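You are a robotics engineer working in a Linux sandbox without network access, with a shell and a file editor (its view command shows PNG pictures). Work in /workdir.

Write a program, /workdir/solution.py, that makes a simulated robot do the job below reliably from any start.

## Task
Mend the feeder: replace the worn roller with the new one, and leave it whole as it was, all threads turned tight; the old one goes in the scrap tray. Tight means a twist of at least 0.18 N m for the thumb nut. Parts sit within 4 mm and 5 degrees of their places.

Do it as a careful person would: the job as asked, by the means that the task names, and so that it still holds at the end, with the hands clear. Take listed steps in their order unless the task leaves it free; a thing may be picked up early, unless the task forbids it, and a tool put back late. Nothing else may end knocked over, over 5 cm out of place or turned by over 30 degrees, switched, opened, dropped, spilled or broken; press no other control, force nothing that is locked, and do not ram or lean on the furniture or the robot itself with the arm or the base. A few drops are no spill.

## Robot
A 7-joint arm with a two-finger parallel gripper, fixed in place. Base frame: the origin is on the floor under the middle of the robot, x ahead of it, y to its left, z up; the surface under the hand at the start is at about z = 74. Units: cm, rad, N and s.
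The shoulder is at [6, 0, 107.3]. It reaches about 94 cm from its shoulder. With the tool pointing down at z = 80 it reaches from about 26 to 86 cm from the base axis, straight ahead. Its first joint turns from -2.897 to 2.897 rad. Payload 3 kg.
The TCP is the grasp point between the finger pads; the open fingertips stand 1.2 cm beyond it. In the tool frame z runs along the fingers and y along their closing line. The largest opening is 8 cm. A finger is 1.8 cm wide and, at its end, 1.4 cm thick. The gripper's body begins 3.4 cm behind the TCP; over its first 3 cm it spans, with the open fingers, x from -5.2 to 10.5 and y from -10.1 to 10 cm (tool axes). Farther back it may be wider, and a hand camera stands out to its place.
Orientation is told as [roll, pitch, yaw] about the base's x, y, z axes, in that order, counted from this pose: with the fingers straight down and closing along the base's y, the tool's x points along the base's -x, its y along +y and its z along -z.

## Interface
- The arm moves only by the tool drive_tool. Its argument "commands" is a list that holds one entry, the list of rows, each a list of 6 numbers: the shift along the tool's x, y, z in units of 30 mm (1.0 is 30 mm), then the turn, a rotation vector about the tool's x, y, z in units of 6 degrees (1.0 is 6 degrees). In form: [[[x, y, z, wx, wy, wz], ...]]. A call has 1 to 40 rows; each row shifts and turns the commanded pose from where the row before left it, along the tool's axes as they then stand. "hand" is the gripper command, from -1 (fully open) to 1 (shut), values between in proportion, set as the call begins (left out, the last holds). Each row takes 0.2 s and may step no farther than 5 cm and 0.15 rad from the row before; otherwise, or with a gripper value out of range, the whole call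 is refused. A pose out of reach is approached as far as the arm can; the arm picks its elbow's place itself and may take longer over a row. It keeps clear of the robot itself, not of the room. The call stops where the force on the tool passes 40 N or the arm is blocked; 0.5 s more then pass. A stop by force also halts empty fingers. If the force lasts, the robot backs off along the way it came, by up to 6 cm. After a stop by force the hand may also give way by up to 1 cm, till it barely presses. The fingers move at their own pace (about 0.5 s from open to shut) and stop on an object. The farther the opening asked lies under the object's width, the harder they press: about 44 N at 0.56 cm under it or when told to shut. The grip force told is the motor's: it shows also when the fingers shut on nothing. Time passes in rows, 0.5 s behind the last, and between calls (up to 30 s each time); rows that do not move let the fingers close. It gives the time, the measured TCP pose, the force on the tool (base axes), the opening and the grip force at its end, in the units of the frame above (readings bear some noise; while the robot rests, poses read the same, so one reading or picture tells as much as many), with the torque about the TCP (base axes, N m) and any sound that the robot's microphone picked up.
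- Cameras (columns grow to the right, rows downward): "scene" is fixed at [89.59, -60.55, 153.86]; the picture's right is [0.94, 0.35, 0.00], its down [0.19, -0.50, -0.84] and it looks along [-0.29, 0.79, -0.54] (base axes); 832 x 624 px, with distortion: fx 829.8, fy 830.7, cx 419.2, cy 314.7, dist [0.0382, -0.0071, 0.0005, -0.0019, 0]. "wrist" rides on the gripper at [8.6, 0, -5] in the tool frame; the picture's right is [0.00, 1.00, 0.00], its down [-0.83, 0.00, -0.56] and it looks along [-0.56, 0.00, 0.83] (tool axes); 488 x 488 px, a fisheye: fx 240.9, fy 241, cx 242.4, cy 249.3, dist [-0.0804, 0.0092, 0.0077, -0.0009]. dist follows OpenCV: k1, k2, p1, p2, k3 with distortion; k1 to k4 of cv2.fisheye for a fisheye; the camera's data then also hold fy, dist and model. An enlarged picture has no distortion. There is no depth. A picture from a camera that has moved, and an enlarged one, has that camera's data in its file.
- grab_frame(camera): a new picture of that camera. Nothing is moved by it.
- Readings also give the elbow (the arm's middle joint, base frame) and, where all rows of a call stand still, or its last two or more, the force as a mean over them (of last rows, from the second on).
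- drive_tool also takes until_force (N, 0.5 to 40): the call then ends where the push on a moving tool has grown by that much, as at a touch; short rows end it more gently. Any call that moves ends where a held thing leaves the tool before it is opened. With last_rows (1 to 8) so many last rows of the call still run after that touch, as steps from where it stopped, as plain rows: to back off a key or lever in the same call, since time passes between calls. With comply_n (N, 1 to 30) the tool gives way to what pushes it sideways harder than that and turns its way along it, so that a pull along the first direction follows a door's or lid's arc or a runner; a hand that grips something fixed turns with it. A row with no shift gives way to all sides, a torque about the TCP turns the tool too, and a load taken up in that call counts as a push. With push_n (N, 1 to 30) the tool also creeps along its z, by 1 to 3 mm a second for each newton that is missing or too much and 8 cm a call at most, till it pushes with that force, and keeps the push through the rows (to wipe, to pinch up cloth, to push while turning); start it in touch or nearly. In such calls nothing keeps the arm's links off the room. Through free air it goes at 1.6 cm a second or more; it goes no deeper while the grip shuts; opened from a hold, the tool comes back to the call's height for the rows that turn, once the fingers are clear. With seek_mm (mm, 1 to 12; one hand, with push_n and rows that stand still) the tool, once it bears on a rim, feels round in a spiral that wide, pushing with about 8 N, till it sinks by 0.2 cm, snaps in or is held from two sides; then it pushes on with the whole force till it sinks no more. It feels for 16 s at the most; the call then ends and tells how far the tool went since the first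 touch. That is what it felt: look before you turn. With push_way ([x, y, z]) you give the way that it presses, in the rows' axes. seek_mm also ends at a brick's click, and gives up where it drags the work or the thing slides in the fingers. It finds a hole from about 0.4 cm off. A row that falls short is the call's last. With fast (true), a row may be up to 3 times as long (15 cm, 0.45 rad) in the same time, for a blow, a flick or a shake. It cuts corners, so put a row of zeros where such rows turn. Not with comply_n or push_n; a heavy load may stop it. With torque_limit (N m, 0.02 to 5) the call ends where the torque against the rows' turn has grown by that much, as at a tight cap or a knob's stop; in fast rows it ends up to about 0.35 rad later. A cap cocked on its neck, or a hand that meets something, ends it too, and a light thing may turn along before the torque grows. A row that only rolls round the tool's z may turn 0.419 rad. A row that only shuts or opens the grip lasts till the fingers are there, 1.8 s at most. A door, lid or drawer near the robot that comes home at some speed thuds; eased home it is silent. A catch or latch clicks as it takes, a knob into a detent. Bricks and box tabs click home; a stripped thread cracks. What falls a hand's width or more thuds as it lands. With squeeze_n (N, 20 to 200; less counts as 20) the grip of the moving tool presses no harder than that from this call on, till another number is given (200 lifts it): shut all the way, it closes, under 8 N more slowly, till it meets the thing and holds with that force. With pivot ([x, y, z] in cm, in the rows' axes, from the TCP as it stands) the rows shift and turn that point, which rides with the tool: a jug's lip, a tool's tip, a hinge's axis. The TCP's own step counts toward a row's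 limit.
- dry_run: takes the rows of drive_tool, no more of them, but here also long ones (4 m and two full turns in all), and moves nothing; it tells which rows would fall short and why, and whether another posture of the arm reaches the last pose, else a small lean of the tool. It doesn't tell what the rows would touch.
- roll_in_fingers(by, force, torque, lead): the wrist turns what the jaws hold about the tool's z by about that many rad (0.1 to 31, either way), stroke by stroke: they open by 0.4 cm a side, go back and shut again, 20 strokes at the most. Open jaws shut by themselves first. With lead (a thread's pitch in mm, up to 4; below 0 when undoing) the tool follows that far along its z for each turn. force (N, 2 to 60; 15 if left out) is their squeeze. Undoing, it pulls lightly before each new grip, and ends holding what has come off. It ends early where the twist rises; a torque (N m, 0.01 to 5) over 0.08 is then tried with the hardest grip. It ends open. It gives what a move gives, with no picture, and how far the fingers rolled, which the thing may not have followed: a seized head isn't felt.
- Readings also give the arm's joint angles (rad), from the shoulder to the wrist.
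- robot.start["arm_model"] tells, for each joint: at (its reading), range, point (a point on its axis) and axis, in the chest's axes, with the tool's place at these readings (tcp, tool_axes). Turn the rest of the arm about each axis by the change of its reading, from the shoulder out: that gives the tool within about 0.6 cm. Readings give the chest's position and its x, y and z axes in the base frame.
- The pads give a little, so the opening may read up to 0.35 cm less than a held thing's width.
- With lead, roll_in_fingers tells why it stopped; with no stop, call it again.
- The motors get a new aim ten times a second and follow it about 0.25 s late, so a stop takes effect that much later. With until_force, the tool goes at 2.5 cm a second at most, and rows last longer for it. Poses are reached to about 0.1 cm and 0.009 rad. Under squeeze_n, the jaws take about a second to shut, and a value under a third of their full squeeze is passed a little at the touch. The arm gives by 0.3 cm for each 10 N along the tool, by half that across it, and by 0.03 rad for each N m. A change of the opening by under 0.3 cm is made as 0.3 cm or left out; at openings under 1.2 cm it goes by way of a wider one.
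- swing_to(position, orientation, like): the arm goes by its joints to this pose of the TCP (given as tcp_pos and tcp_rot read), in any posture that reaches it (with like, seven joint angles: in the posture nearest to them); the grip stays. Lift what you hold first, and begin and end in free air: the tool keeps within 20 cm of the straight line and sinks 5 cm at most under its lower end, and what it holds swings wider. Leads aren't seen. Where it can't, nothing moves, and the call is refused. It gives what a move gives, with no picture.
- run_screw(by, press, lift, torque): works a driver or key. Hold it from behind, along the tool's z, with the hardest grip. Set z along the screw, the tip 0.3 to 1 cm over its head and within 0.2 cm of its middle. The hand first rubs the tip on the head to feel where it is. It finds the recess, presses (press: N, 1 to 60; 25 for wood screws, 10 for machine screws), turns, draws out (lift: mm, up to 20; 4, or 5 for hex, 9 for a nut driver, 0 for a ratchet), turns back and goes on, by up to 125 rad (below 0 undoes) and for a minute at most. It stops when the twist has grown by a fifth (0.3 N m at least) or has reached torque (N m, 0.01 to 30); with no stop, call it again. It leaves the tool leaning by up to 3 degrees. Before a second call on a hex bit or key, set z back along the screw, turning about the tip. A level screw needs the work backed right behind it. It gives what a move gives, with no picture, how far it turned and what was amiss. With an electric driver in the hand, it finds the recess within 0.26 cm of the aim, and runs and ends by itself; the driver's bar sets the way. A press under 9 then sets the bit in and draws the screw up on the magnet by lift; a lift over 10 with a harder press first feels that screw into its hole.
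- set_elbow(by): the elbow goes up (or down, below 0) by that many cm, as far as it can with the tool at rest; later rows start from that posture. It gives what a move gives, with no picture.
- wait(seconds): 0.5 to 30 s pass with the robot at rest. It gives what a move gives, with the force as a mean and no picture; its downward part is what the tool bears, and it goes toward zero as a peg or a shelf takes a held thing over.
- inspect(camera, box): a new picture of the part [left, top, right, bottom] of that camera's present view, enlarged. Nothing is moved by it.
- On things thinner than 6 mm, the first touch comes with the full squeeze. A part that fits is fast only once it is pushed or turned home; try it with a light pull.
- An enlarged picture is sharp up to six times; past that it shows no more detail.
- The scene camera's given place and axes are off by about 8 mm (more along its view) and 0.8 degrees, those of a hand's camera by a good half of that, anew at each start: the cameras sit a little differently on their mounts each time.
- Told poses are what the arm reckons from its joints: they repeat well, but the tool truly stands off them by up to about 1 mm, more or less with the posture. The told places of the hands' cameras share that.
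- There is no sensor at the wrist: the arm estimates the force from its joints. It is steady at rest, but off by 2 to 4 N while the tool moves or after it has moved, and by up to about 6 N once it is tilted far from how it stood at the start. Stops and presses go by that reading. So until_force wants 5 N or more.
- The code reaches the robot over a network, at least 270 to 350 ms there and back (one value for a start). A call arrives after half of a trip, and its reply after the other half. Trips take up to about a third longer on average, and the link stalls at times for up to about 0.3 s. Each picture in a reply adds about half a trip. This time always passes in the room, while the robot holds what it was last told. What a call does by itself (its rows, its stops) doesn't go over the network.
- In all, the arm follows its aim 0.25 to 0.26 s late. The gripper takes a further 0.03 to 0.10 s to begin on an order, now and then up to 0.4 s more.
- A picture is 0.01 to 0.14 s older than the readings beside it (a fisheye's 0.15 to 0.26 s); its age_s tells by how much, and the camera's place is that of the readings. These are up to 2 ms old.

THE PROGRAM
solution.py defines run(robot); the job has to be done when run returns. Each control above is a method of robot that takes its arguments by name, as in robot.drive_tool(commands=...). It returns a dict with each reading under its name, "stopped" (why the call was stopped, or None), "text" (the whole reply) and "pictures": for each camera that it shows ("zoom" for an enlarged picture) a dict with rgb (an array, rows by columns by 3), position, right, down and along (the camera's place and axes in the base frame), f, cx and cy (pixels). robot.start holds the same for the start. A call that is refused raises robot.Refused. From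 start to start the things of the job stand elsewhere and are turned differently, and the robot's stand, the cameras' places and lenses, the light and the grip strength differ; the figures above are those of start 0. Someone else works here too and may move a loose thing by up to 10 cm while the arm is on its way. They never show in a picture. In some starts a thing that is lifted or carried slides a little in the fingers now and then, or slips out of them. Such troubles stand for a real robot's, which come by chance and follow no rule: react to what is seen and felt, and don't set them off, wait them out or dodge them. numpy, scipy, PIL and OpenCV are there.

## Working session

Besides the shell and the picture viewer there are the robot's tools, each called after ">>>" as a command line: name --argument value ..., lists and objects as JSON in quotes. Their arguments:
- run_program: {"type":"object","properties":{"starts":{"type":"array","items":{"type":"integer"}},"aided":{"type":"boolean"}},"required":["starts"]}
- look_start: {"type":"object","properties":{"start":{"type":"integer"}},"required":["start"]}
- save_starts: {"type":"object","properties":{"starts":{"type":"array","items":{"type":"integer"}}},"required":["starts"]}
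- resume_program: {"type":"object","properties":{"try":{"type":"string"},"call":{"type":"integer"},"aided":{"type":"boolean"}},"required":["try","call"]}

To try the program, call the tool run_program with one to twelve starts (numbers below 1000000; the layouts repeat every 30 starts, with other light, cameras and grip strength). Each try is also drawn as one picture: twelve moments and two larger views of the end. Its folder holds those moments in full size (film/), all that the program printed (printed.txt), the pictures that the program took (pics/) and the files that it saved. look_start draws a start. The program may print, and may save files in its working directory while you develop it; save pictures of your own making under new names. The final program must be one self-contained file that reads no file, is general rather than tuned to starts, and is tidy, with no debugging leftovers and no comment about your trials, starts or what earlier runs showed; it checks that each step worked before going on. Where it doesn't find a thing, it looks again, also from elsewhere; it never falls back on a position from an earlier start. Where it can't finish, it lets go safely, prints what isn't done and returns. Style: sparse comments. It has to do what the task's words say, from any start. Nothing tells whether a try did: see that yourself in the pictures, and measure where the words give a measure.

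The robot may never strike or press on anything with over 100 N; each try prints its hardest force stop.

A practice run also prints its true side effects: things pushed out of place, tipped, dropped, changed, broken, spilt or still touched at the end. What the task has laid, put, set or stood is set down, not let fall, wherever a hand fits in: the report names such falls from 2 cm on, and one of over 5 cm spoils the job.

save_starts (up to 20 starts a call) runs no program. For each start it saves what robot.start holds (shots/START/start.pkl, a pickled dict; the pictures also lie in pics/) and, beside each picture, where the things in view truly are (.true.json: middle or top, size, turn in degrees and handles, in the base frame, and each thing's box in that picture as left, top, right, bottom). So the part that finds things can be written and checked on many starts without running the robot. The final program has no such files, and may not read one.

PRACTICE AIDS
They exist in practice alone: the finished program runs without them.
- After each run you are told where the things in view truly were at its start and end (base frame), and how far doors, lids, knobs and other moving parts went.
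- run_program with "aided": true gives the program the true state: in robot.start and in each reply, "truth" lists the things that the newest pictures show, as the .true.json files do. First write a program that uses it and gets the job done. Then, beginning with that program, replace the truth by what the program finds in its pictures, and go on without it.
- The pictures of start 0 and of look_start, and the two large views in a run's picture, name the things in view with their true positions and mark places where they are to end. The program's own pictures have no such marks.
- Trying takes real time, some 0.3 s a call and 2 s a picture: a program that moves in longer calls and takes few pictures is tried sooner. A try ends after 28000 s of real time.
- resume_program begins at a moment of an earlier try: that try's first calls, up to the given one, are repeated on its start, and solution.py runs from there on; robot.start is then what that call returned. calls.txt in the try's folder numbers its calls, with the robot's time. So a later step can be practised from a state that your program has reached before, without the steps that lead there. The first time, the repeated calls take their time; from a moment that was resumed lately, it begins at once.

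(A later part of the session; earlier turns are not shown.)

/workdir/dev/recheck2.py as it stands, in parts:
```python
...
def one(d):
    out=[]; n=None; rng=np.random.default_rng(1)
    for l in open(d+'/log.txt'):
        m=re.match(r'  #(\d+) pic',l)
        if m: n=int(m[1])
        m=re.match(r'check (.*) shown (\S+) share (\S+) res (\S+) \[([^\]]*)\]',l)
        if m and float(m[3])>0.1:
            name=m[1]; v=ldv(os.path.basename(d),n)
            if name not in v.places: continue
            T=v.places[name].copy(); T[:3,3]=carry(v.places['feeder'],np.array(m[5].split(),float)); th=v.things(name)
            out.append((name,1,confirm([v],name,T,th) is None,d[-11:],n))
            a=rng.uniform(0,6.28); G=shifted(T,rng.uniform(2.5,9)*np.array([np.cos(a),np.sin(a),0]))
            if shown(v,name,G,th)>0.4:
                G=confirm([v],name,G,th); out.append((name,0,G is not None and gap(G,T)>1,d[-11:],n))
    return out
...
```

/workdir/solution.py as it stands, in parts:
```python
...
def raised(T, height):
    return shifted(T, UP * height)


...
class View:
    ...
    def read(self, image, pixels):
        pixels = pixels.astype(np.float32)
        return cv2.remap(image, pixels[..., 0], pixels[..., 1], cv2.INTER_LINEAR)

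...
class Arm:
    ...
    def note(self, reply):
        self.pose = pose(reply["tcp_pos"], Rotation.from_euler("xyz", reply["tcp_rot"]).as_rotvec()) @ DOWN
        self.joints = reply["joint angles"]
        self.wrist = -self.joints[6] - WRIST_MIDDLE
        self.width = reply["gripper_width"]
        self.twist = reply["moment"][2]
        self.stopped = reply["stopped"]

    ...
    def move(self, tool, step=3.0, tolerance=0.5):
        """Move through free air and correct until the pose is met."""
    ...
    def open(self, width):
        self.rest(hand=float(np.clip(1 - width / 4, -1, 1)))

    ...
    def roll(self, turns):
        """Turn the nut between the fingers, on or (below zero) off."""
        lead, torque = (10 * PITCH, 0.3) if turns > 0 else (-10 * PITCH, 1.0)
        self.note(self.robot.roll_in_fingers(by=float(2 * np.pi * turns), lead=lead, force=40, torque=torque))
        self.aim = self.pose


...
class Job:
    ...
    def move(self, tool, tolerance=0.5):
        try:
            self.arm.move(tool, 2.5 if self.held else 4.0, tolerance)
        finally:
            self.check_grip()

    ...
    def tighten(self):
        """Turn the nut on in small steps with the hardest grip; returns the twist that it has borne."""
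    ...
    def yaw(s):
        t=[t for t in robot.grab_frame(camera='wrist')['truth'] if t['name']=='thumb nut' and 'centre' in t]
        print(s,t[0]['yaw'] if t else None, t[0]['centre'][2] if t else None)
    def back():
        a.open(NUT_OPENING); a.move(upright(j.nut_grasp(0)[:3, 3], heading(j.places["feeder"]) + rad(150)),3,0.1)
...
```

```bash
cd /workdir && cat src/3_vision.py; cat dev/debug.py; cat dev/tw.py; ls runs | tail -30
```

```text
# ---------------------------------------------------------------- vision

LYING = (1, 1, 1e-3, 1e-4, 1e-4, 0.2)
FREE = (1, 1, 1, 0.3, 0.3, 0.3)
ON_STUD = (1e-3, 1e-3, 0.5, 1e-4, 1e-4, 1e-4)
IN_HAND = (1, 0.1, 1, 0.003, 0.3, 0.005)


def first(pair):
    return pair[0]


def ramp(x, zero, one):
    return np.clip((x - zero) / (one - zero), 0, 1)


def likeness(rgb, colour, white):
    """How well colours suit a material; they are scaled so that the bench is (1, 1, 1), and clip at white."""
    hsv = cv2.cvtColor(np.ascontiguousarray(rgb, np.float32), cv2.COLOR_RGB2HSV)
    h, s, v = (hsv[..., 0] + 60) % 360 - 60, hsv[..., 1], hsv[..., 2]
    greenish = ramp(h, 90, 115) * ramp(h, 205, 180)
    if colour == "green":
        return greenish * ramp(s, 0.07, 0.15) * ramp(v, 0.08, 0.15)
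    if colour == "red":
        return ramp(h, -22, -12) * ramp(h, 14, 8) * ramp(s, 0.3, 0.45) * ramp(v, 0.15, 0.25)
    if colour == "orange":
        return ramp(h, 10, 15) * ramp(h, 33, 28) * ramp(s, 0.52, 0.66) * ramp(v, 0.3, 0.5)
    if colour == "brass":
        hue = ramp(h, 28, 35) * ramp(h, 75, 62) * ramp(s + ramp(h, 40, 48) / 4, 0.48, 0.6) * ramp(v, 0.1, 0.2)
        level = rgb / white
        glare = ramp(level[..., :2].min(-1), 0.86, 0.93) * (0.4 + 0.6 * ramp(level[..., 1] - level[..., 2], 0.05, 0.15))
        return np.maximum(hue, glare)
    if colour == "wood":
        return ramp(h, 22, 27) * ramp(h, 42, 37) * ramp(s, 0.25, 0.35) * ramp(s, 0.72, 0.6)
    if colour == "paper":
        return ramp(h, 5, 20) * ramp(h, 85, 65) * ramp(s, 0.04, 0.08) * ramp(s, 0.33, 0.25) * ramp(v, 0.45, 0.7)
    if colour == "dark":
        grey = ramp(s * v, 0.16, 0.09) * (1 - greenish * ramp(s, 0.14, 0.3))
        reddened = ramp(abs(h - 5), 25, 15) * ramp(s, 0.56, 0.42)
        return ramp(v, 1.05, 0.45) * np.maximum(grey, reddened) * ramp(v, 0.02, 0.06)
    if colour == "crease":
        return np.full(h.shape, 0.5)
    if colour == "hole":
        return ramp(v, 1.8, 0.0)
    if colour == "white":
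        return ramp(v, 0.6, 1.4) * ramp(s, 0.25, 0.12)
    if colour == "steel":
        return ramp(s, 0.4, 0.2)
    return ramp(s, 0.16, 0.09) * ramp(v, 0.3, 0.45) * ramp(v, 1.7, 1.45)


class View:
    """A picture with its camera; mount is the error of the camera's told place."""

    def __init__(self, picture, mount=None, cover=()):
        self.lens = picture
        self.fisheye = picture.get("model") == "fisheye"
        self.told = np.eye(4)
        self.told[:3] = np.c_[picture["right"], picture["down"], picture["along"], picture["position"]]
        self.told[:3, :3] = Rotation.from_matrix(self.told[:3, :3]).as_matrix()
        self.mount = np.eye(4) if mount is None else mount
        self.cover = list(cover)
        rgb = cv2.GaussianBlur(picture["rgb"].astype(np.float32), (0, 0), 0.6)
        self.rows, self.columns = rgb.shape[:2]
        ground = rgb[:300:3, ::3] if self.fisheye else rgb[self.rows // 3::4, ::4]
        ground = ground.reshape(-1, 3)
        top = ground.max(1)
        grey = ground[(top > 45) & (top < 240) & (ground.min(1) > 0.7 * top)]
        self.white = 255 / (np.median(grey, 0) if len(grey) > 50 else np.full(3, 128, np.float32))
        self.rgb = rgb * self.white / 255
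        self.maps = {}
        self.ghosts = []

    @property
    def camera(self):
        return self.told @ self.mount

    def map(self, colour):
        if colour not in self.maps:
            self.maps[colour] = likeness(self.rgb, colour, self.white)
        return self.maps[colour]

    def bent(self, a):
        k, a2 = self.lens["dist"], a * a
        return a * (1 + a2 * (k[0] + a2 * (k[1] + a2 * (k[2] + a2 * k[3]))))

    def compare(self, earlier, ghosts):
        """Map what differs from an earlier picture from the same place; ghosts account for some of it."""
        lens, angles = self.lens, np.linspace(0, 1.5, 200)
        pixels = grid(np.arange(self.rows), np.arange(self.columns))[:, ::-1]
        flat = (pixels - (lens["cx"], lens["cy"])) / (lens["f"], lens["fy"])
        r = norm(flat, axis=1, keepdims=True) + 1e-9
        a = np.interp(r, self.bent(angles), angles)
        points = carry(self.camera, 38 * np.c_[flat / r * np.sin(a), np.cos(a)])
        old = earlier.read(earlier.rgb, earlier.project(points).reshape(self.rows, self.columns, 2))
        change = np.maximum(self.rgb - cv2.dilate(old, None), cv2.erode(old, None) - self.rgb).max(2)
        change = cv2.dilate(ramp(change / (0.3 + old.mean(2)), 0.04, 0.15), None)
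        edges = change * ramp((cv2.dilate(self.rgb, None) - cv2.erode(self.rgb, None)).max(2), 0.1, 0.2)
        disc = cv2.getStructuringElement(cv2.MORPH_ELLIPSE, (25, 25))
        self.maps["change"] = cv2.morphologyEx(edges, cv2.MORPH_CLOSE, disc) * (0.6 + 0.4 * change)
        self.ghosts = ghosts

    def project(self, points, mount=None):
        q = carry(inv(self.camera if mount is None else self.told @ mount), points)
        x, y, z = q[..., 0], q[..., 1], q[..., 2]
        if self.fisheye:
            r = np.hypot(x, y) + 1e-9
            scale = self.bent(np.minimum(np.arctan2(r, z), 1.5)) / r
            x, y = x * scale, y * scale
        else:
            k = self.lens.get("dist", np.zeros(5))
            z = np.maximum(z, 0.8 * np.hypot(x, y) + 1e-6)
            x, y = x / z, y / z
            r2 = x * x + y * y
            scale = 1 + r2 * (k[0] + r2 * (k[1] + r2 * k[4]))
            x, y = (x * scale + 2 * k[2] * x * y + k[3] * (r2 + 2 * x * x),
                    y * scale + 2 * k[3] * x * y + k[2] * (r2 + 2 * y * y))
        lens = self.lens
        return np.stack([lens["f"] * x + lens["cx"], lens.get("fy", lens["f"]) * y + lens["cy"]], -1)

    def inside(self, pixels):
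        x, y = pixels[..., 0], pixels[..., 1]
        ok = (x > 3) & (y > 3) & (x < self.columns - 4) & (y < self.rows - 4)
        if self.fisheye:
            ok &= np.hypot(x - self.lens["cx"], y - self.lens["cy"]) < self.columns / 2 - 8
        return ok

    def read(self, image, pixels):
        pixels = pixels.astype(np.float32)
        return cv2.remap(image, pixels[..., 0], pixels[..., 1], cv2.INTER_LINEAR)

    def shows(self, colour, points):
        pixels = self.project(points)
        inside = self.inside(pixels)
        column, row = (np.rint(pixels).astype(int) * inside[:, None]).T
        return np.where(inside, self.map(colour)[row, column], np.nan)

    def hidden(self, points, things=(), own=None):
        eye = self.camera[:3, 3]
        out = np.zeros(len(points), bool)
        for parts, T in [*self.cover, *things]:
            local_eye = carry(inv(T), eye)
            rays = carry(inv(T), points) - local_eye
            limit = 1 - 0.06 / norm(rays, axis=1)
            for part in parts:
                if part.solid and part is not own:
                    out |= part.entry(local_eye, rays) < limit
        return out

    def sees(self, points, things=()):
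        return self.inside(self.project(points)) & ~self.hidden(points, things)


def match_edges(view, parts, T, reach, others):
    """Pair points of the model's outlines with the likeliest edge within reach pixels."""
    eye = carry(inv(T), view.camera[:3, 3])
    steps = span(reach + 3, 0.5)
    found = []
    for part in parts:
        if not part.weight:
            continue
        points, tangents = part.outline(eye, 3.0 / view.lens["f"])
        world = carry(T, points)
        seen = view.inside(view.project(world)) & ~view.hidden(world, [(parts, T), *others], part)
        if not seen.any():
            continue
        points, tangents, world = points[seen], tangents[seen], world[seen]
        pixels = view.project(world)
        along = view.project(carry(T, points + 0.01 * tangents)) - pixels
        along /= norm(along, axis=1, keepdims=True) + 1e-12
        normals = along[:, ::-1] * [1, -1]
        inward = view.project(carry(T, points + 0.01 * (part.middle - points))) - pixels
        normals *= -np.sign((normals * inward).sum(1, keepdims=True))
        line = pixels[:, None] + normals[:, None] * steps[:, None]
        rgb = sum(view.read(view.rgb, line + k * along[:, None]) for k in (-1, 0, 1)) / 3
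        change = rgb[:, 7:-5] - rgb[:, 5:-7]
        tint = change - change.mean(2, keepdims=True)
        strength = np.sqrt((change ** 2).mean(2) + 6 * (tint ** 2).mean(2))
        suits = likeness(rgb, part.colour, view.white)
        within, beyond = suits[:, 2:-10], suits[:, 10:-2]
        fitting = within * (1 - (0.5 if part.colour == "steel" else 0.9) * beyond)
        peak = (strength >= np.roll(strength, 1, 1)) & (strength > np.roll(strength, -1, 1))
        peak[:, [0, -1]] = False
        score = peak * fitting * strength / (strength + 0.08) * np.exp(-(steps[6:-6] / reach) ** 2)
        k = np.clip(score.argmax(1), 1, score.shape[1] - 2)
        i = np.arange(len(k))
        a, b, c = strength[i, k - 1], strength[i, k], strength[i, k + 1]
        offset = steps[6:-6][k] + 0.25 * np.clip((a - c) / np.minimum(a - 2 * b + c, -1e-9), -1, 1)
        trust = (score[i, k] > 0.03) * ramp(b, 0.015, 0.08) * ramp(fitting[i, k], 0.0, 0.4)
        found.append((points, pixels + normals * offset[:, None], normals, trust, np.full(len(k), part.weight)))
    return [np.concatenate(column) for column in zip(*found)]


def fit(views, parts, guess, sway, reaches=(8, 5, 3, 2, 2), others=(), axes=np.eye(4), calibrate=False):
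    """Refine a pose on the edges in the views; sway says how far it may stray along and about the axes.

    Returns the pose and the share of the outline that was found in place."""
    sway = np.r_[sway, [0.5] * 3 + [0.012] * 3] if calibrate else np.asarray(sway, float)
    mount = views[0].mount
    x = np.zeros(len(sway))
    if calibrate:
        x[6:] = np.r_[mount[:3, 3], turn_of(mount)]
    frame = pose(guess[:3, 3], turn_of(axes))
    share = 0.0

    def moved(x):
        return frame @ pose(x[:3], x[3:6]) @ inv(frame) @ guess

    def errors(x):
        T = moved(x)
        lens = pose(x[6:9], x[9:]) if calibrate else None
        return np.concatenate([((view.project(carry(T, m[0]), lens) - m[1]) * m[2]).sum(1) for view, m in pairs])

    for reach in reaches:
        T = moved(x)
        pairs = [(view, match_edges(view, parts, T, reach, others)) for view in views]
        pairs = [pair for pair in pairs if pair[1]]
        if not pairs:
            return T, 0.0
        trust, weight = (np.concatenate([m[k] for _, m in pairs]) for k in (3, 4))
        for _ in range(4):
            e = errors(x)
            J = np.stack([(errors(x + d) - e) / 1e-4 for d in np.eye(len(x)) * 1e-4], 1)
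            w = trust * weight / (1 + (e / (0.3 * reach)) ** 2) ** 2
            x -= np.linalg.solve(J.T @ (J * w[:, None]) + np.diag(sway ** -2), J.T @ (w * e) + x / sway ** 2)
        if calibrate:
            mount[:] = pose(x[6:9], x[9:])
        share = (weight * (trust > 0.3) * (np.abs(errors(x)) < 1.0)).sum() / weight.sum()
    return moved(x), share


def peaks(field, radius, count):
    """Flat indices of the strongest patches of about that radius, in cells."""
    blob = ndimage.gaussian_filter(field, 0.6 * radius) - ndimage.gaussian_filter(field, 1.3 * radius)
    found = np.flatnonzero((blob >= ndimage.maximum_filter(blob, 7)) & (blob > 0.03))
    return found[np.argsort(-blob.ravel()[found])[:count]]


def patches(view, name, things, count):
    """Places on the bench where an upright thing's colour shows as a patch of about its size."""
    colour, radius = LOOKS[name][:2]
    ticks = span(90, 1.0)
    points = grid(ticks, ticks, [BENCH + STANDING[name][0]]) + (35, 20, 0)
    plan = np.nan_to_num(view.shows(colour, points)) * (norm(points[:, :2], axis=1) < 115)
    lit = np.flatnonzero(plan > 0.1)
    plan[lit[view.hidden(points[lit], things)]] = 0
    return points[peaks(plan.reshape(len(ticks), -1), radius, count)]


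def best_shift(view, parts, colour, T, shifts, things):
    """Slide a rendering of the model over the bench; returns the best score and its pose."""
    eye = view.camera[:3, 3]
    corners = carry(T, np.vstack([part.corners for part in parts]))
    level = corners[:, 2].mean()
    shadow = eye + (corners - eye) * ((level - eye[2]) / np.minimum(corners[:, 2] - eye[2], -1))[:, None]
    low, high = shadow.min(0)[:2], shadow.max(0)[:2]
    low, high = low - 0.12 * (high - low).max(), high + 0.12 * (high - low).max()
    n = 28
    xy = grid(np.linspace(low[0], high[0], n), np.linspace(low[1], high[1], n))
    rays = np.c_[xy, np.full(n * n, level)] - eye
    solid = [part for part in parts if part.colour in ("green", "red", "orange", "brass", "wood", "paper",
                                                       "dark", "white", "steel")]
    depth = np.array([part.entry(carry(inv(T), eye), rays @ T[:3, :3]) for part in solid])
    hit = np.isfinite(depth.min(0))
    shown = np.where(hit, np.array([part.colour for part in solid])[depth.argmin(0)], "")
    points = eye + rays * np.where(hit, depth.min(0), 1)[:, None]
    key = (shown == colour).reshape(n, n).astype(np.uint8)
    rim = (cv2.dilate(key, np.ones((5, 5))) > key).ravel()
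    used = rim | (hit & (shown != "steel"))
    used[used] = view.sees(points[used], things)
    if (used & (shown == colour)).sum() <= 0.3 * key.sum():
        return 0.0, T
    pixels = view.project(points[used] + shifts[:, None])
    shown, rim = shown[used], rim[used]
    groups = [view.read(view.map(c), pixels[:, shown == c]) for c in set(shown) - {"", "steel"}]
    if rim.any():
        groups.append(1 - view.read(view.map(colour), pixels[:, rim]))
    weights = np.array([group.shape[1] for group in groups]) ** 0.4
    scores = np.exp(weights @ np.log([0.03 + group.mean(1) for group in groups]) / weights.sum())
    return scores.max(), shifted(T, shifts[scores.argmax()])


def flat_shifts(reach, step):
    return grid(span(reach, step), span(reach, step), [0.0])


def candidates(view, name, parts, things=(), count=4):
    """Rough poses of an upright thing, the likeliest first."""
    (colour, radius), yaws = LOOKS[name][:2], STANDING[name][1]
    found = []
    for patch in patches(view, name, things, count):
        T = max((best_shift(view, parts, colour, on_bench(*patch[:2], rad(yaw)), flat_shifts(0.8 * radius, radius / 5),
                            things) for yaw in range(0, yaws, 15)), key=first)[1]
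        found.append(max((best_shift(view, parts, colour, spun(T, rad(yaw)), flat_shifts(radius / 5, radius / 15),
                                     things) for yaw in span(9, 3)), key=first))
    return [T for score, T in sorted(found, key=first, reverse=True) if score > 0.6]


def resemblance(view, name, T, things):
    return best_shift(view, MODELS[name], LOOKS[name].colour, T, np.zeros((1, 3)), things)[0]


def evidence(views, name, T, share, things):
    """How sure a fit is, by the share of its outline that was found and by the colours within and around it."""
    alike = [resemblance(view, name, T, things) for view in views]
    weight = LOOKS[name].weight
    return (share > 0.2) * ((1 - weight) * share + weight * np.mean(sorted(alike)[-3:]))


def confirm(views, name, guess, things):
    """The refined pose of a thing that lies about as guessed, or None."""
    rival = best_shift(views[0], MODELS[name], LOOKS[name].colour, guess, flat_shifts(6, 0.4), things)[1]
    fits = [fit(views, MODELS[name], T, LYING, others=things) for T in (guess, rival)]
    score, T = max(((evidence(views, name, T, share, things), T) for T, share in fits), key=first)
    return T if score > LOOKS[name].least and gap(T, guess) < 2 else None


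def spot(view, name, things):
    """The pose of an upright thing, or None."""
    found = (confirm([view], name, guess, things) for guess in candidates(view, name, MODELS[name], things)[:2])
    return next((T for T in found if T is not None), None)


def shown(view, name, T, things):
    return view.sees(carry(T, thing_skin(name)[::3]), things).mean()


def agreement(views, cue, points, things):
    """How well the views agree on the cue at each point, leaving out what known things hide or explain."""
    values = np.array([view.shows(cue, points) for view in views])
    lit = np.flatnonzero(((values > 0.3).sum(0) >= 2) & (points[:, 2] > BENCH))
    values = values[:, lit]
    alike = [([part for part in parts if part.colour == cue], T) for parts, T in things]
    for view, row in zip(views, values):
        beyond = 3 * points[lit] - 2 * view.camera[:3, 3]
        explained = view.hidden(beyond, view.ghosts if cue == "change" else alike)
        row[view.hidden(points[lit], things) | explained] = np.nan
    count = np.isfinite(values).sum(0)
    field = np.zeros(len(points))
    field[lit] = (count >= 2) * (np.nansum(values, 0) / (count + 0.2)) ** 2
    return field


def suspects(views, name, cue, feeder, things):
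    """The middles of patches on and around the feeder where a part may lie."""
    ticks = [span(50, 0.7), span(40, 0.7) - 5, np.arange(-3.0, 14.0, 0.7)]
    points = carry(feeder, grid(*ticks))
    field = agreement(views, cue, points, things) * (norm(points[:, :2], axis=1) < 105)
    volume = field.reshape([len(t) for t in ticks])
    smooth = ndimage.gaussian_filter(volume, 1.0)
    found = []
    for peak in peaks(volume, LOOKS[name].radius / 0.7, 6):
        labels = ndimage.label(smooth > 0.4 * smooth.flat[peak])[0].ravel()
        patch = (labels == labels[peak]) & (norm(points - points[peak], axis=1) < length(name))
        middle = np.average(points[patch], 0, field[patch] + 1e-6)
        if all(norm(middle - other) > 3 for other in found):
            found.append(middle)
    return found[:3]


def attitudes(views, name, cue, point, things, count=4):
    """Poses near the point at which the part's body fills the shape that the views agree on."""
    body, step = MODELS[name][0], LOOKS[name].radius / 4
    probes = cube(12, 1.5 * step)
    depth = body.distance(probes + body.middle)
    inner, outer = depth < 0, abs(depth - 0.9) < 0.6 * step
    weights = inner / inner.sum() - 0.5 * outer / outer.sum()
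    probes, weights = probes[inner | outer], weights[inner | outer]
    shifts = cube(6 * step, step if name == "nut" else 2 * step)
    reach = norm(probes, axis=1).max() + 7 * step
    points = point + cube(reach, step)
    field = agreement(views, cue, points, things)
    strides = len(span(reach, step)) ** np.array([2, 1, 0])
    centres = len(points) // 2 + np.rint(shifts / step).astype(int) @ strides
    axis = 2 if name == "nut" else 0
    found = []
    for rise in rad(np.arange(0, 91, 10)):
        for yaw in np.linspace(0, 2 * np.pi, int(36 * np.cos(rise)) + 1, endpoint=False):
            turn = pose(turn=UP * yaw) @ pose(turn=(0, np.pi / 2 - rise if axis else -rise, 0))
            T = shifted(turn, point) @ pose(-body.middle)
            lowest = carry(T, thing_skin(name))[:, 2].min() + shifts[:, 2] - BENCH
            scores = field[centres[:, None] + np.rint(carry(turn, probes) / step).astype(int) @ strides] @ weights
            scores -= ramp(lowest, -step, -3) + 0.05 * ramp(lowest, step, 3) + 0.1 * rise * (name != "nut")
            found.append((scores.max(), shifted(T, shifts[scores.argmax()])))
    kept = []
    for _, T in sorted(found, key=first, reverse=True):
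        if len(kept) < count and all(abs(T[:3, axis] @ other[:3, axis]) < 0.95 for other in kept):
            kept.append(T)
    return [twin for T in kept for twin in twins(name, T)]


def twins(name, T):
    """The poses in which the part's body fills about the same space."""
    turns = {"bar": [(roll, 0, 0) for roll in rad(np.arange(0, 360, 30))], "nut": [(0, 0, 0), (np.pi, 0, 0)]}
    middle = MODELS[name][0].middle
    return [T @ pose(middle, turn) @ pose(-middle) for turn in turns.get(name, [(0, 0, 0), np.pi * UP])]


def locate(views, name, guesses, things):
    """The pose of a part that lies in any way near one of the guesses, or None."""

    def judge(guess):
        T, share = fit(views, MODELS[name], guess, FREE, (12, 8, 5, 3, 2, 2), things)
        afloat = abs(room_for(carry(T, thing_skin(name)), things, 1.0))
        return evidence(views, name, T, share, things) - 0.12 * max(afloat - 0.15, 0), T

    best = max(map(judge, guesses), key=first)
    for _ in range(4):
        score, T = best
        nudged = [T @ pose((x, 0, 0)) for x in span(length(name) / 5, 1.2) if x]
        nudged += [moved for s in (-0.6, 0.6) for moved in (T @ pose((0, s, 0)), T @ pose((0, 0, s)), spun(T, 0.4 * s))]
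        best = max(best, *map(judge, twins(name, T) + nudged), key=first)
        if best[0] < score + 0.02:
            break
    return best[1] if best[0] > LOOKS[name].least + 0.05 else None


def board_guess(views, feeder):
    """The instruction board behind the feeder, by the step from paper to bench along its rim."""
    across, up = span(20, 2), np.arange(2.0, 15.0, 2.0)
    slope = unit((0, 13.4, 26.5))
    rim = np.vstack([np.outer(across, (1, 0, 0)), *[np.outer(up, slope) + (21 * s, 0, 0) for s in (-1, 1)]])
    inward = np.vstack([np.tile(slope, (len(across), 1)), *[np.tile((-s, 0, 0), (len(up), 1)) for s in (-1, 1)]])
    shifts = grid(span(20, 0.7), span(9, 0.7), [0.0]) @ feeder[:3, :3].T
    best = (0.0, None)
    for yaw in span(16, 2):
        T = feeder @ pose((0, 16, 0), (0, 0, rad(yaw)))
        score = 0
        for view in views:
            inner, outer = (view.project(carry(T, rim + k * inward) + shifts[:, None]) for k in (0.8, -1.0))
            step = view.read(view.map("paper"), inner) - view.read(view.map("paper"), outer)
            score = score + (step * view.inside(inner) * view.inside(outer)).mean(1) / len(views)
        if score.max() > best[0]:
            best = (score.max(), shifted(T, shifts[score.argmax()]))
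    return best




# ==== DEBUG (dev only)
import pickle as _pk, time as _tm, traceback as _tb, builtins as _bi
_LOG=open('log.txt','w'); _J={}; _N=[0]; _TR={}
_DROPS=__DROPS__
np.set_printoptions(suppress=True,linewidth=220,precision=2)
def _log(*a):
    _LOG.write(' '.join(str(x) for x in a)+'\n'); _LOG.flush()
def _rel(T):
    if T is None: return 'None'
    F=_J['j'].places.get('feeder',np.eye(4)); E=inv(F)@T
    return f"{E[:3,3]} x{E[:3,0]} z{E[:3,2]}"
def _rt(T):
    F=_J['j'].places.get('feeder',np.eye(4)); p=posture(T)
    return f"{(inv(F)@T)[:3,3]} lean {np.degrees(norm(p[3:6])):.0f} w {p[6]:.2f}"
def _truth(n):
    t=_TR.get({'nut':'thumb nut','bar':'pressure bar','tray':'scrap tray','cradle':'roller cradle'}.get(n,n))
    if not t: return ''
    F=_J['j'].places['feeder']
    return f"TRUE {carry(inv(F),t['centre'])} yaw {t['yaw']-np.degrees(heading(F)):.0f} tilt {t.get('tilt')} z {t.get('foot_top_z')}"
class _Rob:
    def __init__(s,r):
        s.r=r; s.start=r.start; s.Refused=r.Refused; s.n=0; s.drops=dict(_DROPS)
        s.rng=np.random.default_rng(int(r.start['pictures']['wrist']['rgb'].astype(int).sum()))
    def __getattr__(s,name):
        f=getattr(s.r,name)
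        def g(**k):
            j=_J['j']
            if name=='drive_tool' and j.held and 'hand' not in k and s.drops.get(j.held,0)>0:
                rows=k['commands'][0]; L=np.cumsum([3*norm(x[:3]) for x in rows]); at=s.rng.exponential(s.drops['mean'])
                if at<L[-1]:
                    i=int(np.searchsorted(L,at)); s.drops[j.held]-=1
                    if i: g0=f(**{**k,'commands':[rows[:i]]}); s.n+=1
                    f(commands=[rows[i:i+2]],hand=float(max(1-(j.arm.width+1.0)/4,-1))); s.n+=1
                    _log('INJECT drop',j.held); k=dict(commands=[[[0.0]*6]*3],hand=1.0)
            s.n+=1; r=f(**k)
            for t in r.get('truth',[]):
                if 'centre' in t: _TR[t['name']]=t
            if name=='grab_frame':
                _N[0]=s.n
                _pk.dump(dict(pictures=r['pictures'],mount=j.mount.copy(),pose=j.arm.pose,width=j.arm.width,places=dict(j.places),held=j.held,grasp=None if j.grasp is None else tuple(j.grasp),truth=r.get('truth',[])),open(f'v{s.n:03d}.pkl','wb'))
                _log(f'  #{s.n} pic',k['camera'])
            else:
                T=pose(r["tcp_pos"], Rotation.from_euler("xyz", r["tcp_rot"]).as_rotvec()) @ DOWN
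                o={a:round(b,2) for a,b in k.items() if a in('hand','until_force','by')}
                extra=[l for l in r['text'].splitlines() if l.startswith(('sound','stops so','fingers rolled','heard')) or 'short' in l or 'reach' in l]
                _log(f"  #{s.n} t{r['time_s']} {name[:5]} {len(k['commands'][0]) if 'commands' in k else ''} {o or ''} -> {_rt(T)} F{r['contact_force']} Mz {r['moment'][2]} w{r['gripper_width']} g{r['grasp_force']} J{np.array(r['joint angles']).round(1)} {(r['stopped'] or '')[:60]} {extra or ''}")
            return r
        return g
def _wrap(cls,name,show=None):
    f=getattr(cls,name)
    def g(self,*a,**k):
        _log(f'{name}',*[x for x in a if isinstance(x,str)]) if show is None else None
        r=f(self,*a,**k)
        if show: _log(f'{name}',show(self,r,*a))
        return r
    setattr(cls,name,g)
for _n in 'survey pick park bring set_down unscrew take_off scrap refit screw_on withdraw lift let_go take_stock lose'.split(): _wrap(Job,_n)
_fit=fit; _LAST={}
def fit(*a,**k):
    r=_fit(*a,**k); _LAST['fit']=r; _LAST.setdefault('all',[]).append(round(float(r[1]),2)); return r
def _shares():
    a=_LAST['all']; return f"{a[0]} best {max(a)} of {len(a)}"
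_feel=Job.feel
def _f(s): _LAST['all']=[]; return _feel(s)
Job.feel=_f
_res=resemblance
def resemblance(view,name,T,things):
    r=_res(view,name,T,things); _LAST.setdefault('res',[]).append(round(float(r),2)); return r
_chk=Job.check
def _c(s,name,view,*a):
    _LAST['all']=[]; _LAST['res']=[]; K=s.places[name]; sh=max(shown(v,name,K,s.things(name)) for v in view); _chk(s,name,view,*a)
    _log(f"check {name} shown {sh:.2f} share {(_LAST['all']+[-1])[0]:.2f} res {(_LAST['res']+[-1])[0]:.2f} {_rel(s.places.get(name,K))} rival {_LAST['all'][1:]}{_LAST['res'][1:]} {'LOST' if name in s.lost else ''} {_truth(name)}")
Job.check=_c
_sus=suspects
def suspects(views,name,cue,F,*a):
    t=_tm.time(); r=_sus(views,name,cue,F,*a); _log('suspects',name,str(carry(inv(F),r) if r else r).replace('\n',''),f'{_tm.time()-t:.1f}s',_truth(name)); return r
_ev=evidence
def evidence(*a):
    r=_ev(*a); _LAST.setdefault('ev',[]).append(round(float(r),2)); return r
_loc=locate
def locate(views,name,*a):
    t=_tm.time(); _LAST['ev']=[]; r=_loc(views,name,*a); _log('locate',name,f'#{_N[0]}',_rel(r),'ev',max(_LAST['ev']),'of',len(_LAST['ev']),f'{_tm.time()-t:.1f}s',_truth(name)); return r
_wrap(Job,'calibrate',lambda s,r,*a:f"share {r:.2f} F {s.places['feeder'][:3,3]} {np.degrees(heading(s.places['feeder'])):.2f} mount {s.mount[:3,3]} {np.degrees(turn_of(s.mount))}")
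_wrap(Job,'search',lambda s,r,n,*a:f"{n} {_rel(r)} {_truth(n)}")
_wrap(Job,'feel',lambda s,r,*a:f"{s.held} share {_shares()} tool-in-thing {s.grasp.tool[:3,3]} z{s.grasp.tool[:3,2]} at {_rel(s.places[s.held])}")
_wrap(Job,'tighten',lambda s,r,*a:f"{r:.2f}")
_wrap(Job,'nut_height',lambda s,r,*a:f"{r:.2f}")
_bg=best_grasp
def best_grasp(arm,name,*a):
    t=_tm.time(); r=_bg(arm,name,*a)
    _log('plan',name,None if r is None else f"cost {r[0].cost:.1f} at {r[0].tool[:3,3]} z {r[0].tool[:3,2]} open {r[0].opening:.1f} tool {_rt(r[1])}",f'{_tm.time()-t:.1f}s'); return r
_init=Job.__init__
def _i(s,r): _J['j']=s; _init(s,r)
Job.__init__=_i
def print(*a): _bi.print(*a); _log('PRINT',*a)
_run=run
def run(robot):
    try: _run(_Rob(robot))
    except Exception: _log(_tb.format_exc()); raise
import re,sys,glob
for d in sorted(glob.glob(f'/workdir/runs/{sys.argv[1]}*')):
    L=open(d+'/log.txt').read().split('\n'); k=max(i for i,l in enumerate(L) if l.startswith('screw_on')) if any(l.startswith('screw_on') for l in L) else None
    if k is None: continue
    out=[]; on=False; prev=None
    for l in L[k:]:
        if l.startswith('nut_height'): out.append('\n   h'+l.split()[1]); on=True
        elif l.startswith('tighten'): out.append('=> '+l.split()[1])
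        elif on:
            m=re.search(r't\S+ (\w+) (\d*) (\{.*?\})? ?->.* Mz (\S+) w(\S+)',l)
            if not m: continue
            if m[1]=='roll_': out.append('ROLL'+re.search(r"'by': (\S+)\}",l)[1]+str(re.findall(r"rolled[^']*",l))+l[l.rfind(']',0,l.find("['")) +1:][:70])
            elif m[2]=='4': out.append(('S' if m[3] and '1.0' in m[3] else 'O' if m[3] else '')+m[4])
    print(d[-12:],' '.join(out))
027_start22
027_start23
027_start4
027_start5
028_start2
028_start22
028_start23
028_start4
029_start23
030_start23
031_start31
031_start35
031_start40
031_start46
031_start53
031_start55
032_start120
032_start126
032_start127
032_start128
032_start131
032_start132
032_start133
032_start135
032_start137
032_start138
032_start139
032_start140
033_start126
034_start126
```

```bash
cd /workdir && python3 dev/tw.py 032; ls runs/034_start126; cat runs/034_start126/printed.txt | head -60; cat runs/033_start126/printed.txt | head -60
```

```text
032_start120 
   h0.76 
   h0.76 ROLL12.57['rolled: 12.566']  ['fingers rolled: 12.566'] 
   h0.53 ROLL12.57['rolled: 12.566']  ['fingers rolled: 12.566'] 
   h0.26 ROLL12.57['rolled: 12.566']  ['fingers rolled: 12.566'] 
   h0.01 0.06 S0.09 0.05 -0.06 0.07 0.09 0.02 0.14 0.09 -0.02 -0.1 0.04 -0.02 -0.11 -0.06 -0.17 0.11 0.0 0.13 0.02 0.16 0.06 0.27 0.27 0.31 0.32 0.33 0.23 0.39 O0.1 => 0.29 O0.1 
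   h0.00
032_start126 
   h0.77 
   h0.78 ROLL12.57['rolled: 12.566']  ['fingers rolled: 12.566'] 
   h0.57 ROLL12.57['rolled: 12.566']  ['fingers rolled: 12.566'] 
   h0.33 ROLL12.57['rolled: 12.566']  ['fingers rolled: 12.566'] 
   h0.09 -0.1 S-0.11 -0.1 -0.13 -0.1 -0.12 -0.15 -0.12 -0.1 -0.14 -0.1 -0.2 0.12 0.09 0.14 0.1 -0.07 0.09 0.13 0.06 0.19 0.23 O-0.04 => 0.27 O-0.02 
   h0.00
032_start127 
   h0.76 
   h0.76 ROLL12.57['rolled: 12.566']  ['fingers rolled: 12.566'] 
   h0.50 ROLL12.57['rolled: 12.566']  ['fingers rolled: 12.566'] 
   h0.24 ROLL12.04['rolled: 12.043']  ['fingers rolled: 12.043'] 
   h0.04 0.06 S-0.06 -0.04 0.01 -0.06 0.07 0.01 0.07 -0.01 -0.08 -0.18 -0.14 -0.09 -0.08 -0.06 0.01 0.02 -0.09 -0.1 0.01 0.01 0.05 0.09 0.07 0.01 0.02 0.15 0.07 0.14 0.08 0.05 0.02 0.15 0.05 0.01 -0.03 0.02 0.0 0.04 0.15 0.14 0.1 O0.01 => 0.09 ROLL3.14['rolled: 0.017'] the twist at the wrist rose to the torque asked for ['fingers rolled: 
   h0.00 -0.08 S0.09 -0.04 -0.01 0.09 0.0 -0.17 -0.21 -0.34 -0.18 0.01 0.13 0.37 O-0.01 => 0.38 O-0.02 
   h0.00
032_start128 
   h0.66 
   h0.73 ROLL12.57['rolled: 12.566']  ['fingers rolled: 12.566'] 
   h0.51 ROLL12.57['rolled: 12.566']  ['fingers rolled: 12.566'] 
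   h0.24 ROLL12.26['rolled: 12.252']  ['fingers rolled: 12.252'] 
   h0.03 0.01 S-0.05 0.11 -0.09 -0.15 -0.12 -0.1 -0.02 0.24 0.23 -0.02 0.1 -0.04 -0.01 0.13 0.08 0.05 0.08 0.0 -0.01 0.09 0.05 0.01 0.15 0.11 0.01 0.06 0.22 0.13 0.39 O0.16 => 0.23 ROLL3.14['rolled: 0.0'] the twist at the wrist rose to the torque asked for ['fingers rolled: 
   h0.01 -0.13 S-0.11 0.06 -0.04 0.11 -0.08 -0.06 -0.12 -0.32 -0.21 -0.17 0.19 O0.0 => 0.19 ROLL3.14['rolled: 0.017'] the twist at the wrist rose to the torque asked for ['fingers rolled: 
   h0.03 -0.04 S-0.09 -0.01 0.07 0.14 0.06 0.13 -0.14 -0.04 -0.19 -0.21 0.1 0.11 0.09 0.03 0.22 0.12 0.61 O0.12 => 0.49 O0.12 
   h0.00
032_start131 
   h0.78 
   h0.76 ROLL12.57['rolled: 12.566']  ['fingers rolled: 12.566'] 
   h0.53 ROLL12.57['rolled: 12.566']  ['fingers rolled: 12.566'] 
   h0.25 ROLL12.57['rolled: 12.566']  ['fingers rolled: 12.566'] 
   h0.00 0.16 S0.16 0.14 0.15 0.2 0.09 0.11 0.11 -0.01 0.15 0.15 0.23 0.15 0.27 0.35 0.13 0.23 0.36 0.28 0.3 0.38 0.34 0.47 O0.2 => 0.27 O0.2 
   h0.04
032_start132 
   h0.78 
   h0.76 ROLL12.57['rolled: 12.566']  ['fingers rolled: 12.566'] 
   h0.50 ROLL12.57['rolled: 12.566']  ['fingers rolled: 12.566'] 
   h0.27 ROLL12.57['rolled: 12.566']  ['fingers rolled: 12.566'] 
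   h0.01 0.05 S-0.1 -0.09 -0.21 -0.13 -0.1 0.06 0.08 0.11 -0.24 0.03 -0.15 0.06 -0.07 0.27 0.3 0.18 0.05 0.36 O-0.14 => 0.50 O-0.15 
   h0.03
032_start133 
   h0.75 
   h0.74 ROLL12.57['rolled: 12.566']  ['fingers rolled: 12.566'] 
   h0.52 ROLL12.57['rolled: 12.566']  ['fingers rolled: 12.566'] 
   h0.28 ROLL12.57['rolled: 12.566']  ['fingers rolled: 12.566'] 
   h0.02 0.17 S0.1 0.04 0.07 0.14 0.12 0.19 0.03 0.13 -0.06 0.01 0.08 0.07 0.02 -0.07 -0.07 0.09 0.04 0.0 0.16 0.27 0.47 0.35 0.2 0.33 0.08 0.36 0.26 0.21 0.31 0.43 0.09 0.37 0.24 0.03 0.24 0.23 -0.04 0.07 -0.06 0.1 0.04 O0.04 => 0.00 ROLL3.14['rolled: 0.017'] the twist at the wrist rose to the torque asked for ['fingers rolled: 
   h0.00 0.04 S-0.01 0.04 -0.04 -0.12 -0.06 0.24 0.08 0.28 0.19 0.22 0.6 O0.21 => 0.39 O0.2 
   h0.00
032_start135 
   h0.78 
   h0.78 ROLL12.57['rolled: 12.566']  ['fingers rolled: 12.566'] 
   h0.55 ROLL12.57['rolled: 12.566']  ['fingers rolled: 12.566'] 
   h0.31 ROLL12.57['rolled: 12.566']  ['fingers rolled: 12.566'] 
   h0.04 -0.13 S-0.22 -0.13 -0.03 0.03 -0.03 -0.01 0.07 0.06 0.06 -0.03 -0.09 0.1 0.11 -0.01 0.04 0.17 O-0.1 => 0.27 O-0.1 
   h0.00
032_start137 
   h0.72 
   h0.75 ROLL12.57['rolled: 12.566']  ['fingers rolled: 12.566'] 
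   h0.53 ROLL12.57['rolled: 12.566']  ['fingers rolled: 12.566'] 
   h0.28 ROLL12.57['rolled: 12.566']  ['fingers rolled: 12.566'] 
   h0.03 0.19 S0.07 0.16 0.31 0.21 0.17 0.21 0.17 0.19 0.19 0.23 0.13 0.26 -0.06 0.11 -0.07 0.22 0.3 0.01 0.26 0.16 0.04 0.46 0.03 0.29 0.35 0.19 0.29 0.44 0.4 0.13 0.23 0.18 0.21 0.29 0.1 0.16 -0.1 -0.05 0.04 0.24 0.34 O0.01 => 0.33 O0.01 
   h0.01
032_start138 
   h0.69 
   h0.78 ROLL12.57['rolled: 12.566']  ['fingers rolled: 12.566'] 
   h0.50 ROLL12.57['rolled: 12.566']  ['fingers rolled: 12.566'] 
   h0.29 ROLL12.57['rolled: 12.566']  ['fingers rolled: 12.566'] 
   h0.00 0.15 S0.17 0.17 0.14 0.23 0.01 0.02 0.2 0.03 0.06 0.15 0.17 0.15 0.11 0.15 0.15 0.09 0.06 0.11 0.04 -0.05 -0.1 -0.1 0.24 0.34 0.15 0.14 0.34 0.39 0.3 0.5 O0.11 => 0.39 O0.1 
   h0.02
032_start139 
   h0.74 
   h0.77 ROLL12.57['rolled: 12.566']  ['fingers rolled: 12.566'] 
   h0.52 ROLL12.57['rolled: 12.566']  ['fingers rolled: 12.566'] 
   h0.27 ROLL12.57['rolled: 12.566']  ['fingers rolled: 12.566'] 
   h0.00 -0.02 S-0.03 -0.09 -0.04 0.01 0.02 0.04 0.11 0.11 0.09 0.01 0.04 -0.17 -0.04 -0.05 -0.16 0.04 -0.12 -0.07 0.18 0.0 0.23 0.21 -0.03 0.21 0.19 0.1 0.18 0.19 0.09 0.18 0.22 0.09 0.05 0.07 -0.16 -0.06 -0.31 -0.22 -0.16 -0.12 -0.05 O-0.17 => 0.12 ROLL3.14['rolled: 2.95'] the twist at the wrist rose to the torque asked for ['fingers rolled: 
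   h0.00 -0.08 S-0.04 -0.13 -0.13 -0.16 -0.16 0.04 -0.02 0.02 0.02 0.18 0.11 -0.02 0.16 0.16 -0.06 -0.09 -0.01 -0.06 -0.08 -0.27 -0.09 -0.08 -0.18 0.18 0.23 O-0.05 => 0.28 O-0.04 
   h0.00
032_start140 
   h0.75 
   h0.77 ROLL12.57['rolled: 12.566']  ['fingers rolled: 12.566'] 
   h0.56 ROLL12.57['rolled: 12.566']  ['fingers rolled: 12.566'] 
   h0.30 ROLL12.57['rolled: 12.566']  ['fingers rolled: 12.566'] 
   h0.04 -0.02 S0.01 0.07 0.02 0.04 0.02 -0.02 0.02 0.06 0.14 0.1 0.03 0.28 O0.03 => 0.25 ROLL3.14['rolled: 0.017'] the twist at the wrist rose to the torque asked for ['fingers rolled: 
   h0.01 0.15 0.16 S0.3 0.4 0.31 0.29 0.17 0.14 0.3 0.16 0.05 0.05 0.04 0.12 0.02 -0.13 -0.04 0.21 0.12 0.13 0.46 O0.0 => 0.46 O-0.01 
   h0.00
calls.txt
film
film.png
pics
printed.txt
solution.py
start -90.0 83.2
loosened -46.0 83.2
tq 0.03 the twist at the wrist rose to the torque asked for ['fingers rolled: 0.559'] -88.0 83.2
tq 0.06 the twist at the wrist rose to the torque asked for ['fingers rolled: 0.035'] -94.0 83.2
tq 0.1 the twist at the wrist rose to the torque asked for ['fingers rolled: 0.035'] -101.0 83.2
tq 0.14 the twist at the wrist rose to the torque asked for ['fingers rolled: 0.017'] -110.0 83.2
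tq 0.18 the twist at the wrist rose to the torque asked for ['fingers rolled: 0.035'] -107.0 83.2
tq 0.25 the twist at the wrist rose to the torque asked for ['fingers rolled: 0.035'] -110.0 83.2
tq 0.3 the twist at the wrist rose to the torque asked for ['fingers rolled: 0.017'] -115.0 83.2
tq 0.4 the twist at the wrist rose to the torque asked for ['fingers rolled: 0.017'] -117.0 83.2
tq 0.6 the twist at the wrist rose to the torque asked for ['fingers rolled: 0.035'] -122.0 83.2
loosened -106.0 83.2
tighten 0.32 -112.0 83.2
loosened -83.0 83.2
tighten 0.43 -123.0 83.2
loosened -107.0 83.2
tighten 0.37 -116.0 83.2
loosened -87.0 83.2
tighten 0.39 -118.0 83.2
loosened -107.0 83.2
tighten 0.46 -118.0 83.2
th 0 turned 0.001 free -0.18 shut -0.22 strained -0.3 -0.31 open -0.2 drop -0.11 w 3.06
th 0 turned 0.000 free -0.17 shut -0.21 strained -0.26 -0.17 open -0.12 drop -0.05 w 3.06
th 0.01 turned 0.007 free -0.1 shut -0.1 strained 0.06 0.04 open -0.07 drop 0.11 w 3.06
th 0.02 turned 0.017 free -0.11 shut -0.12 strained 0.2 0.2 open -0.09 drop 0.29 w 3.06
th 0.03 turned 0.023 free -0.12 shut -0.06 strained 0.08 0.16 open -0.03 drop 0.19 w 3.06
th 0.04 turned 0.028 free 0.02 shut 0.17 strained 0.32 0.14 open 0.06 drop 0.08 w 3.06
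th 0.06 turned 0.048 free 0.02 shut 0.1 strained 0.47 0.42 open 0.02 drop 0.40 w 3.06
th 0.08 turned 0.064 free 0.03 shut -0.07 strained 0.33 0.47 open 0.1 drop 0.37 w 3.06
th 0.1 turned 0.084 free 0.03 shut -0.12 strained 0.38 0.19 open 0.06 drop 0.13 w 3.1
th 0.13 turned 0.119 free 0.02 shut -0.05 strained 0.33 0.14 open 0.02 drop 0.12 w 3.1
th 0.16 turned 0.145 free 0.0 shut -0.08 strained 0.25 0.05 open -0.07 drop 0.12 w 3.1
th 0.2 turned 0.185 free -0.17 shut -0.28 strained 0.03 0.24 open -0.1 drop 0.34 w 3.1
th 0.25 turned 0.230 free -0.15 shut -0.41 strained 0.42 0.34 open 0.04 drop 0.30 w 3.13
th 0.3 turned 0.293 free -0.01 shut -0.06 strained -0.05 0.04 open -0.03 drop 0.07 w 3.17
th 0.4 turned 0.394 free 0.04 shut -0.19 strained 0.04 -0.24 open -0.05 drop -0.19 w 3.13
th 0.5 turned 0.497 free 0.02 shut -0.16 strained -0.26 -0.35 open -0.05 drop -0.30 w 3.1
th 0.1 turned 0.084 free -0.04 shut -0.23 strained 0.35 0.18 open -0.05 drop 0.23 w 3.06
th 0.05 turned 0.051 free -0.1 shut -0.18 strained -0.05 -0.13 open -0.03 drop -0.10 w 3.06
th 0 turned 0.002 free 0.09 shut -0.12 strained -0.17 -0.07 open 0.06 drop -0.13 w 3.1
```

```bash
cd /workdir && tail -50 solution.py; tail -5 runs/034_start126/calls.txt
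```

```text
                self.travel(self.lookout(*OVERVIEW))


def run(robot):
    job = Job(robot)
    steps = [
        ("find the feeder", job.survey),
        ("take the thumb nut off", lambda: job.take_off("nut")),
        ("take the pressure bar off", lambda: job.take_off("bar")),
        ("lay the worn roller in the scrap tray", job.scrap),
        ("fit the new roller", lambda: job.refit("new roller")),
        ("put the pressure bar back", lambda: job.refit("bar")),
        ("screw the thumb nut on tight", job.screw_on),
    ]
    setbacks = 0
    while steps and setbacks < 6:
        text, step = steps[0]
        try:
            if step != job.survey:
                job.prepare()
            step()
            steps, setbacks = steps[1:], 0
        except (Trouble, robot.Refused) as trouble:
            print(f"Trying to {text}: {trouble}.")
            setbacks += 1
    try:
        job.withdraw()
    except (Trouble, robot.Refused) as trouble:
        print(f"Withdrawing: {trouble}.")
    print("Not done: " + "; ".join(text for text, _ in steps) + "." if steps else "The feeder is mended.")


def run(robot):
    j=Job(robot); a=j.arm
    j.places['feeder']=np.array([[0.0013974840674399627, 0.9999990168595742, 0.00011540436538050612, 71.40893487998076], [-0.9999990209730525, 0.0013974758201389169, 7.151411845772878e-05, -5.009784453055771], [7.135277333915013e-05, -0.00011550419223766422, 0.9999999907837819, 74.00001525924252], [0.0, 0.0, 0.0, 1.0]])
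    def yaw(s):
        t=[t for t in robot.grab_frame(camera='wrist')['truth'] if t['name']=='thumb nut' and 'centre' in t]
        print(s,t[0]['yaw'] if t else None, t[0]['centre'][2] if t else None)
    def back():
        a.open(NUT_OPENING); a.move(upright(j.nut_grasp(0)[:3, 3], heading(j.places["feeder"]) + rad(150)),3,0.1)
    T=upright(j.nut_grasp(0)[:3, 3], heading(j.places["feeder"]) + rad(150))
    a.open(NUT_OPENING); a.move(raised(T,4),3,0.12); a.ease(T); yaw('start')
    a.roll(-0.12); yaw('loosened'); back()
    for tq in (0.03,0.06,0.1,0.14,0.18,0.25,0.3,0.4,0.6):
        r=robot.roll_in_fingers(by=1.5,lead=1.25,force=40,torque=tq); a.note(r); a.aim=a.pose
        yaw(f"tq {tq} {r['stopped']} {[l for l in r['text'].splitlines() if 'rolled' in l]}"); back()
    for k in range(5):
        a.roll(-0.08); yaw('loosened'); back()
        yaw(f'tighten {j.tighten():.2f}'); back()
    a.move(raised(T,6))
287 526.6 s grab_frame
288 528.3 s drive_tool
289 529.6 s drive_tool
290 530.7 s drive_tool
291 532.1 s drive_tool
```

```bash
cd /workdir && python3 - <<'E'
s=open('solution.py').read()
i=s.index("    a.roll(-0.12); yaw('loosened'); back()")
s=s[:i]+'''    rng=np.random.default_rng(1)
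    for k in range(10):
        a.roll(-rng.uniform(0.1,0.35)); yaw('loosened'); back()
        for n in range(2):
            r=robot.roll_in_fingers(by=3.14,lead=1.25,force=40,torque=0.45); a.note(r); a.aim=a.pose
            yaw(f"   roll {(r['stopped'] or '')[-20:]} {[l for l in r['text'].splitlines() if 'rolled' in l or 'sound' in l]} w{r['gripper_width']}"); back()
        if k%2: yaw(f'   tighten {j.tighten():.2f}'); back()
    a.move(raised(T,6))
'''
open('solution.py','w').write(s)
E
```

```text
(no output)
```

>>> run_program --starts '[126]' --aided true

```text
start 126: the program ran to its end; ended at 840 s after 344 calls; force stops 2, the hardest at 40 N; side effects: none; picture: runs/035_start126/film.png
truly, at the start (base frame, cm): new roller middle [61.7, 8.1, 76.0], turned -169.0 degrees; pressure bar middle [71.5, -5.0, 82.5], turned -90.0 degrees; thumb nut middle [71.5, -13.8, 83.2], turned -90.0 degrees; worn roller middle [71.5, -5.5, 78.5], turned -90.0 degrees; scrap tray top [64.0, -30.0, 74.4], turned -53.0 degrees; scrap tray middle [64.0, -30.0, 75.7], turned -53.0 degrees
truly, at the end (base frame, cm): new roller middle [61.7, 8.1, 76.0], turned -169.0 degrees; pressure bar middle [71.5, -5.0, 82.5], turned -90.0 degrees; thumb nut middle [71.5, -13.8, 83.2], turned -126.0 degrees; worn roller middle [71.5, -5.5, 78.5], turned -90.0 degrees; scrap tray top [64.0, -30.0, 74.4], turned -53.0 degrees; scrap tray middle [64.0, -30.0, 75.7], turned -53.0 degrees; leaflet middle [91.8, -2.6, 87.3], turned -89.0 degrees; roller cradle middle [64.6, 21.3, 75.8], turned -84.0 degrees
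start -90.0 83.2
loosened -8.0 83.2
   roll now the measured one ['fingers rolled: 1.92'] w3.71 -129.0 83.2
   roll the torque asked for ['fingers rolled: 0.384'] w4.75 -129.0 83.2
loosened -114.0 83.2
   roll the torque asked for ['fingers rolled: 0.175'] w4.86 -119.0 83.2
   roll the torque asked for ['fingers rolled: 0.017'] w4.86 -121.0 83.2
   tighten 0.48 -122.0 83.2
loosened -87.0 83.2
   roll the torque asked for ['fingers rolled: 0.75'] w4.86 -117.0 83.2
   roll the torque asked for ['fingers rolled: 0.017'] w4.86 -121.0 83.2
loosened -13.0 83.2
   roll the torque asked for ['fingers rolled: 1.518'] w4.75 -123.0 83.2
   roll the torque asked for ['fingers rolled: 0.297'] w4.9 -123.0 83.2
   tighten 0.33 -128.0 83.2
loosened -127.0 83.2
   roll  ['fingers rolled: 3.142'] w4.79 -129.0 83.2
   roll  ['fingers rolled: 3.142'] w4.79 -130.0 83.2
loosened -129.0 83.2
   roll the torque asked for ['fingers rolled: 0.524'] w4.79 -129.0 83.2
   roll now the measured one ['fingers rolled: 0.367'] w3.1 -129.0 83.2
   tighten 0.38 -129.0 83.2
loosened -84.0 83.2
   roll the torque asked for ['fingers rolled: 0.75'] w4.86 -117.0 83.2
   roll the torque asked for ['fingers rolled: 0.035'] w4.86 -120.0 83.2
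loosened -62.0 83.2
   roll the torque asked for ['fingers rolled: 1.117'] w4.86 -124.0 83.2
   roll the torque asked for ['fingers rolled: 0.89'] w4.9 -125.0 83.2
   tighten 0.48 -126.0 83.2
loosened -111.0 83.2
   roll the torque asked for ['fingers rolled: 0.192'] w4.75 -117.0 83.2
   roll the torque asked for ['fingers rolled: 0.035'] w4.86 -119.0 83.2
loosened -97.0 83.2
   roll the torque asked for ['fingers rolled: 2.688'] w4.86 -124.0 83.2
   roll the torque asked for ['fingers rolled: 1.78'] w4.86 -125.0 83.2
   tighten 0.44 -126.0 83.2
```

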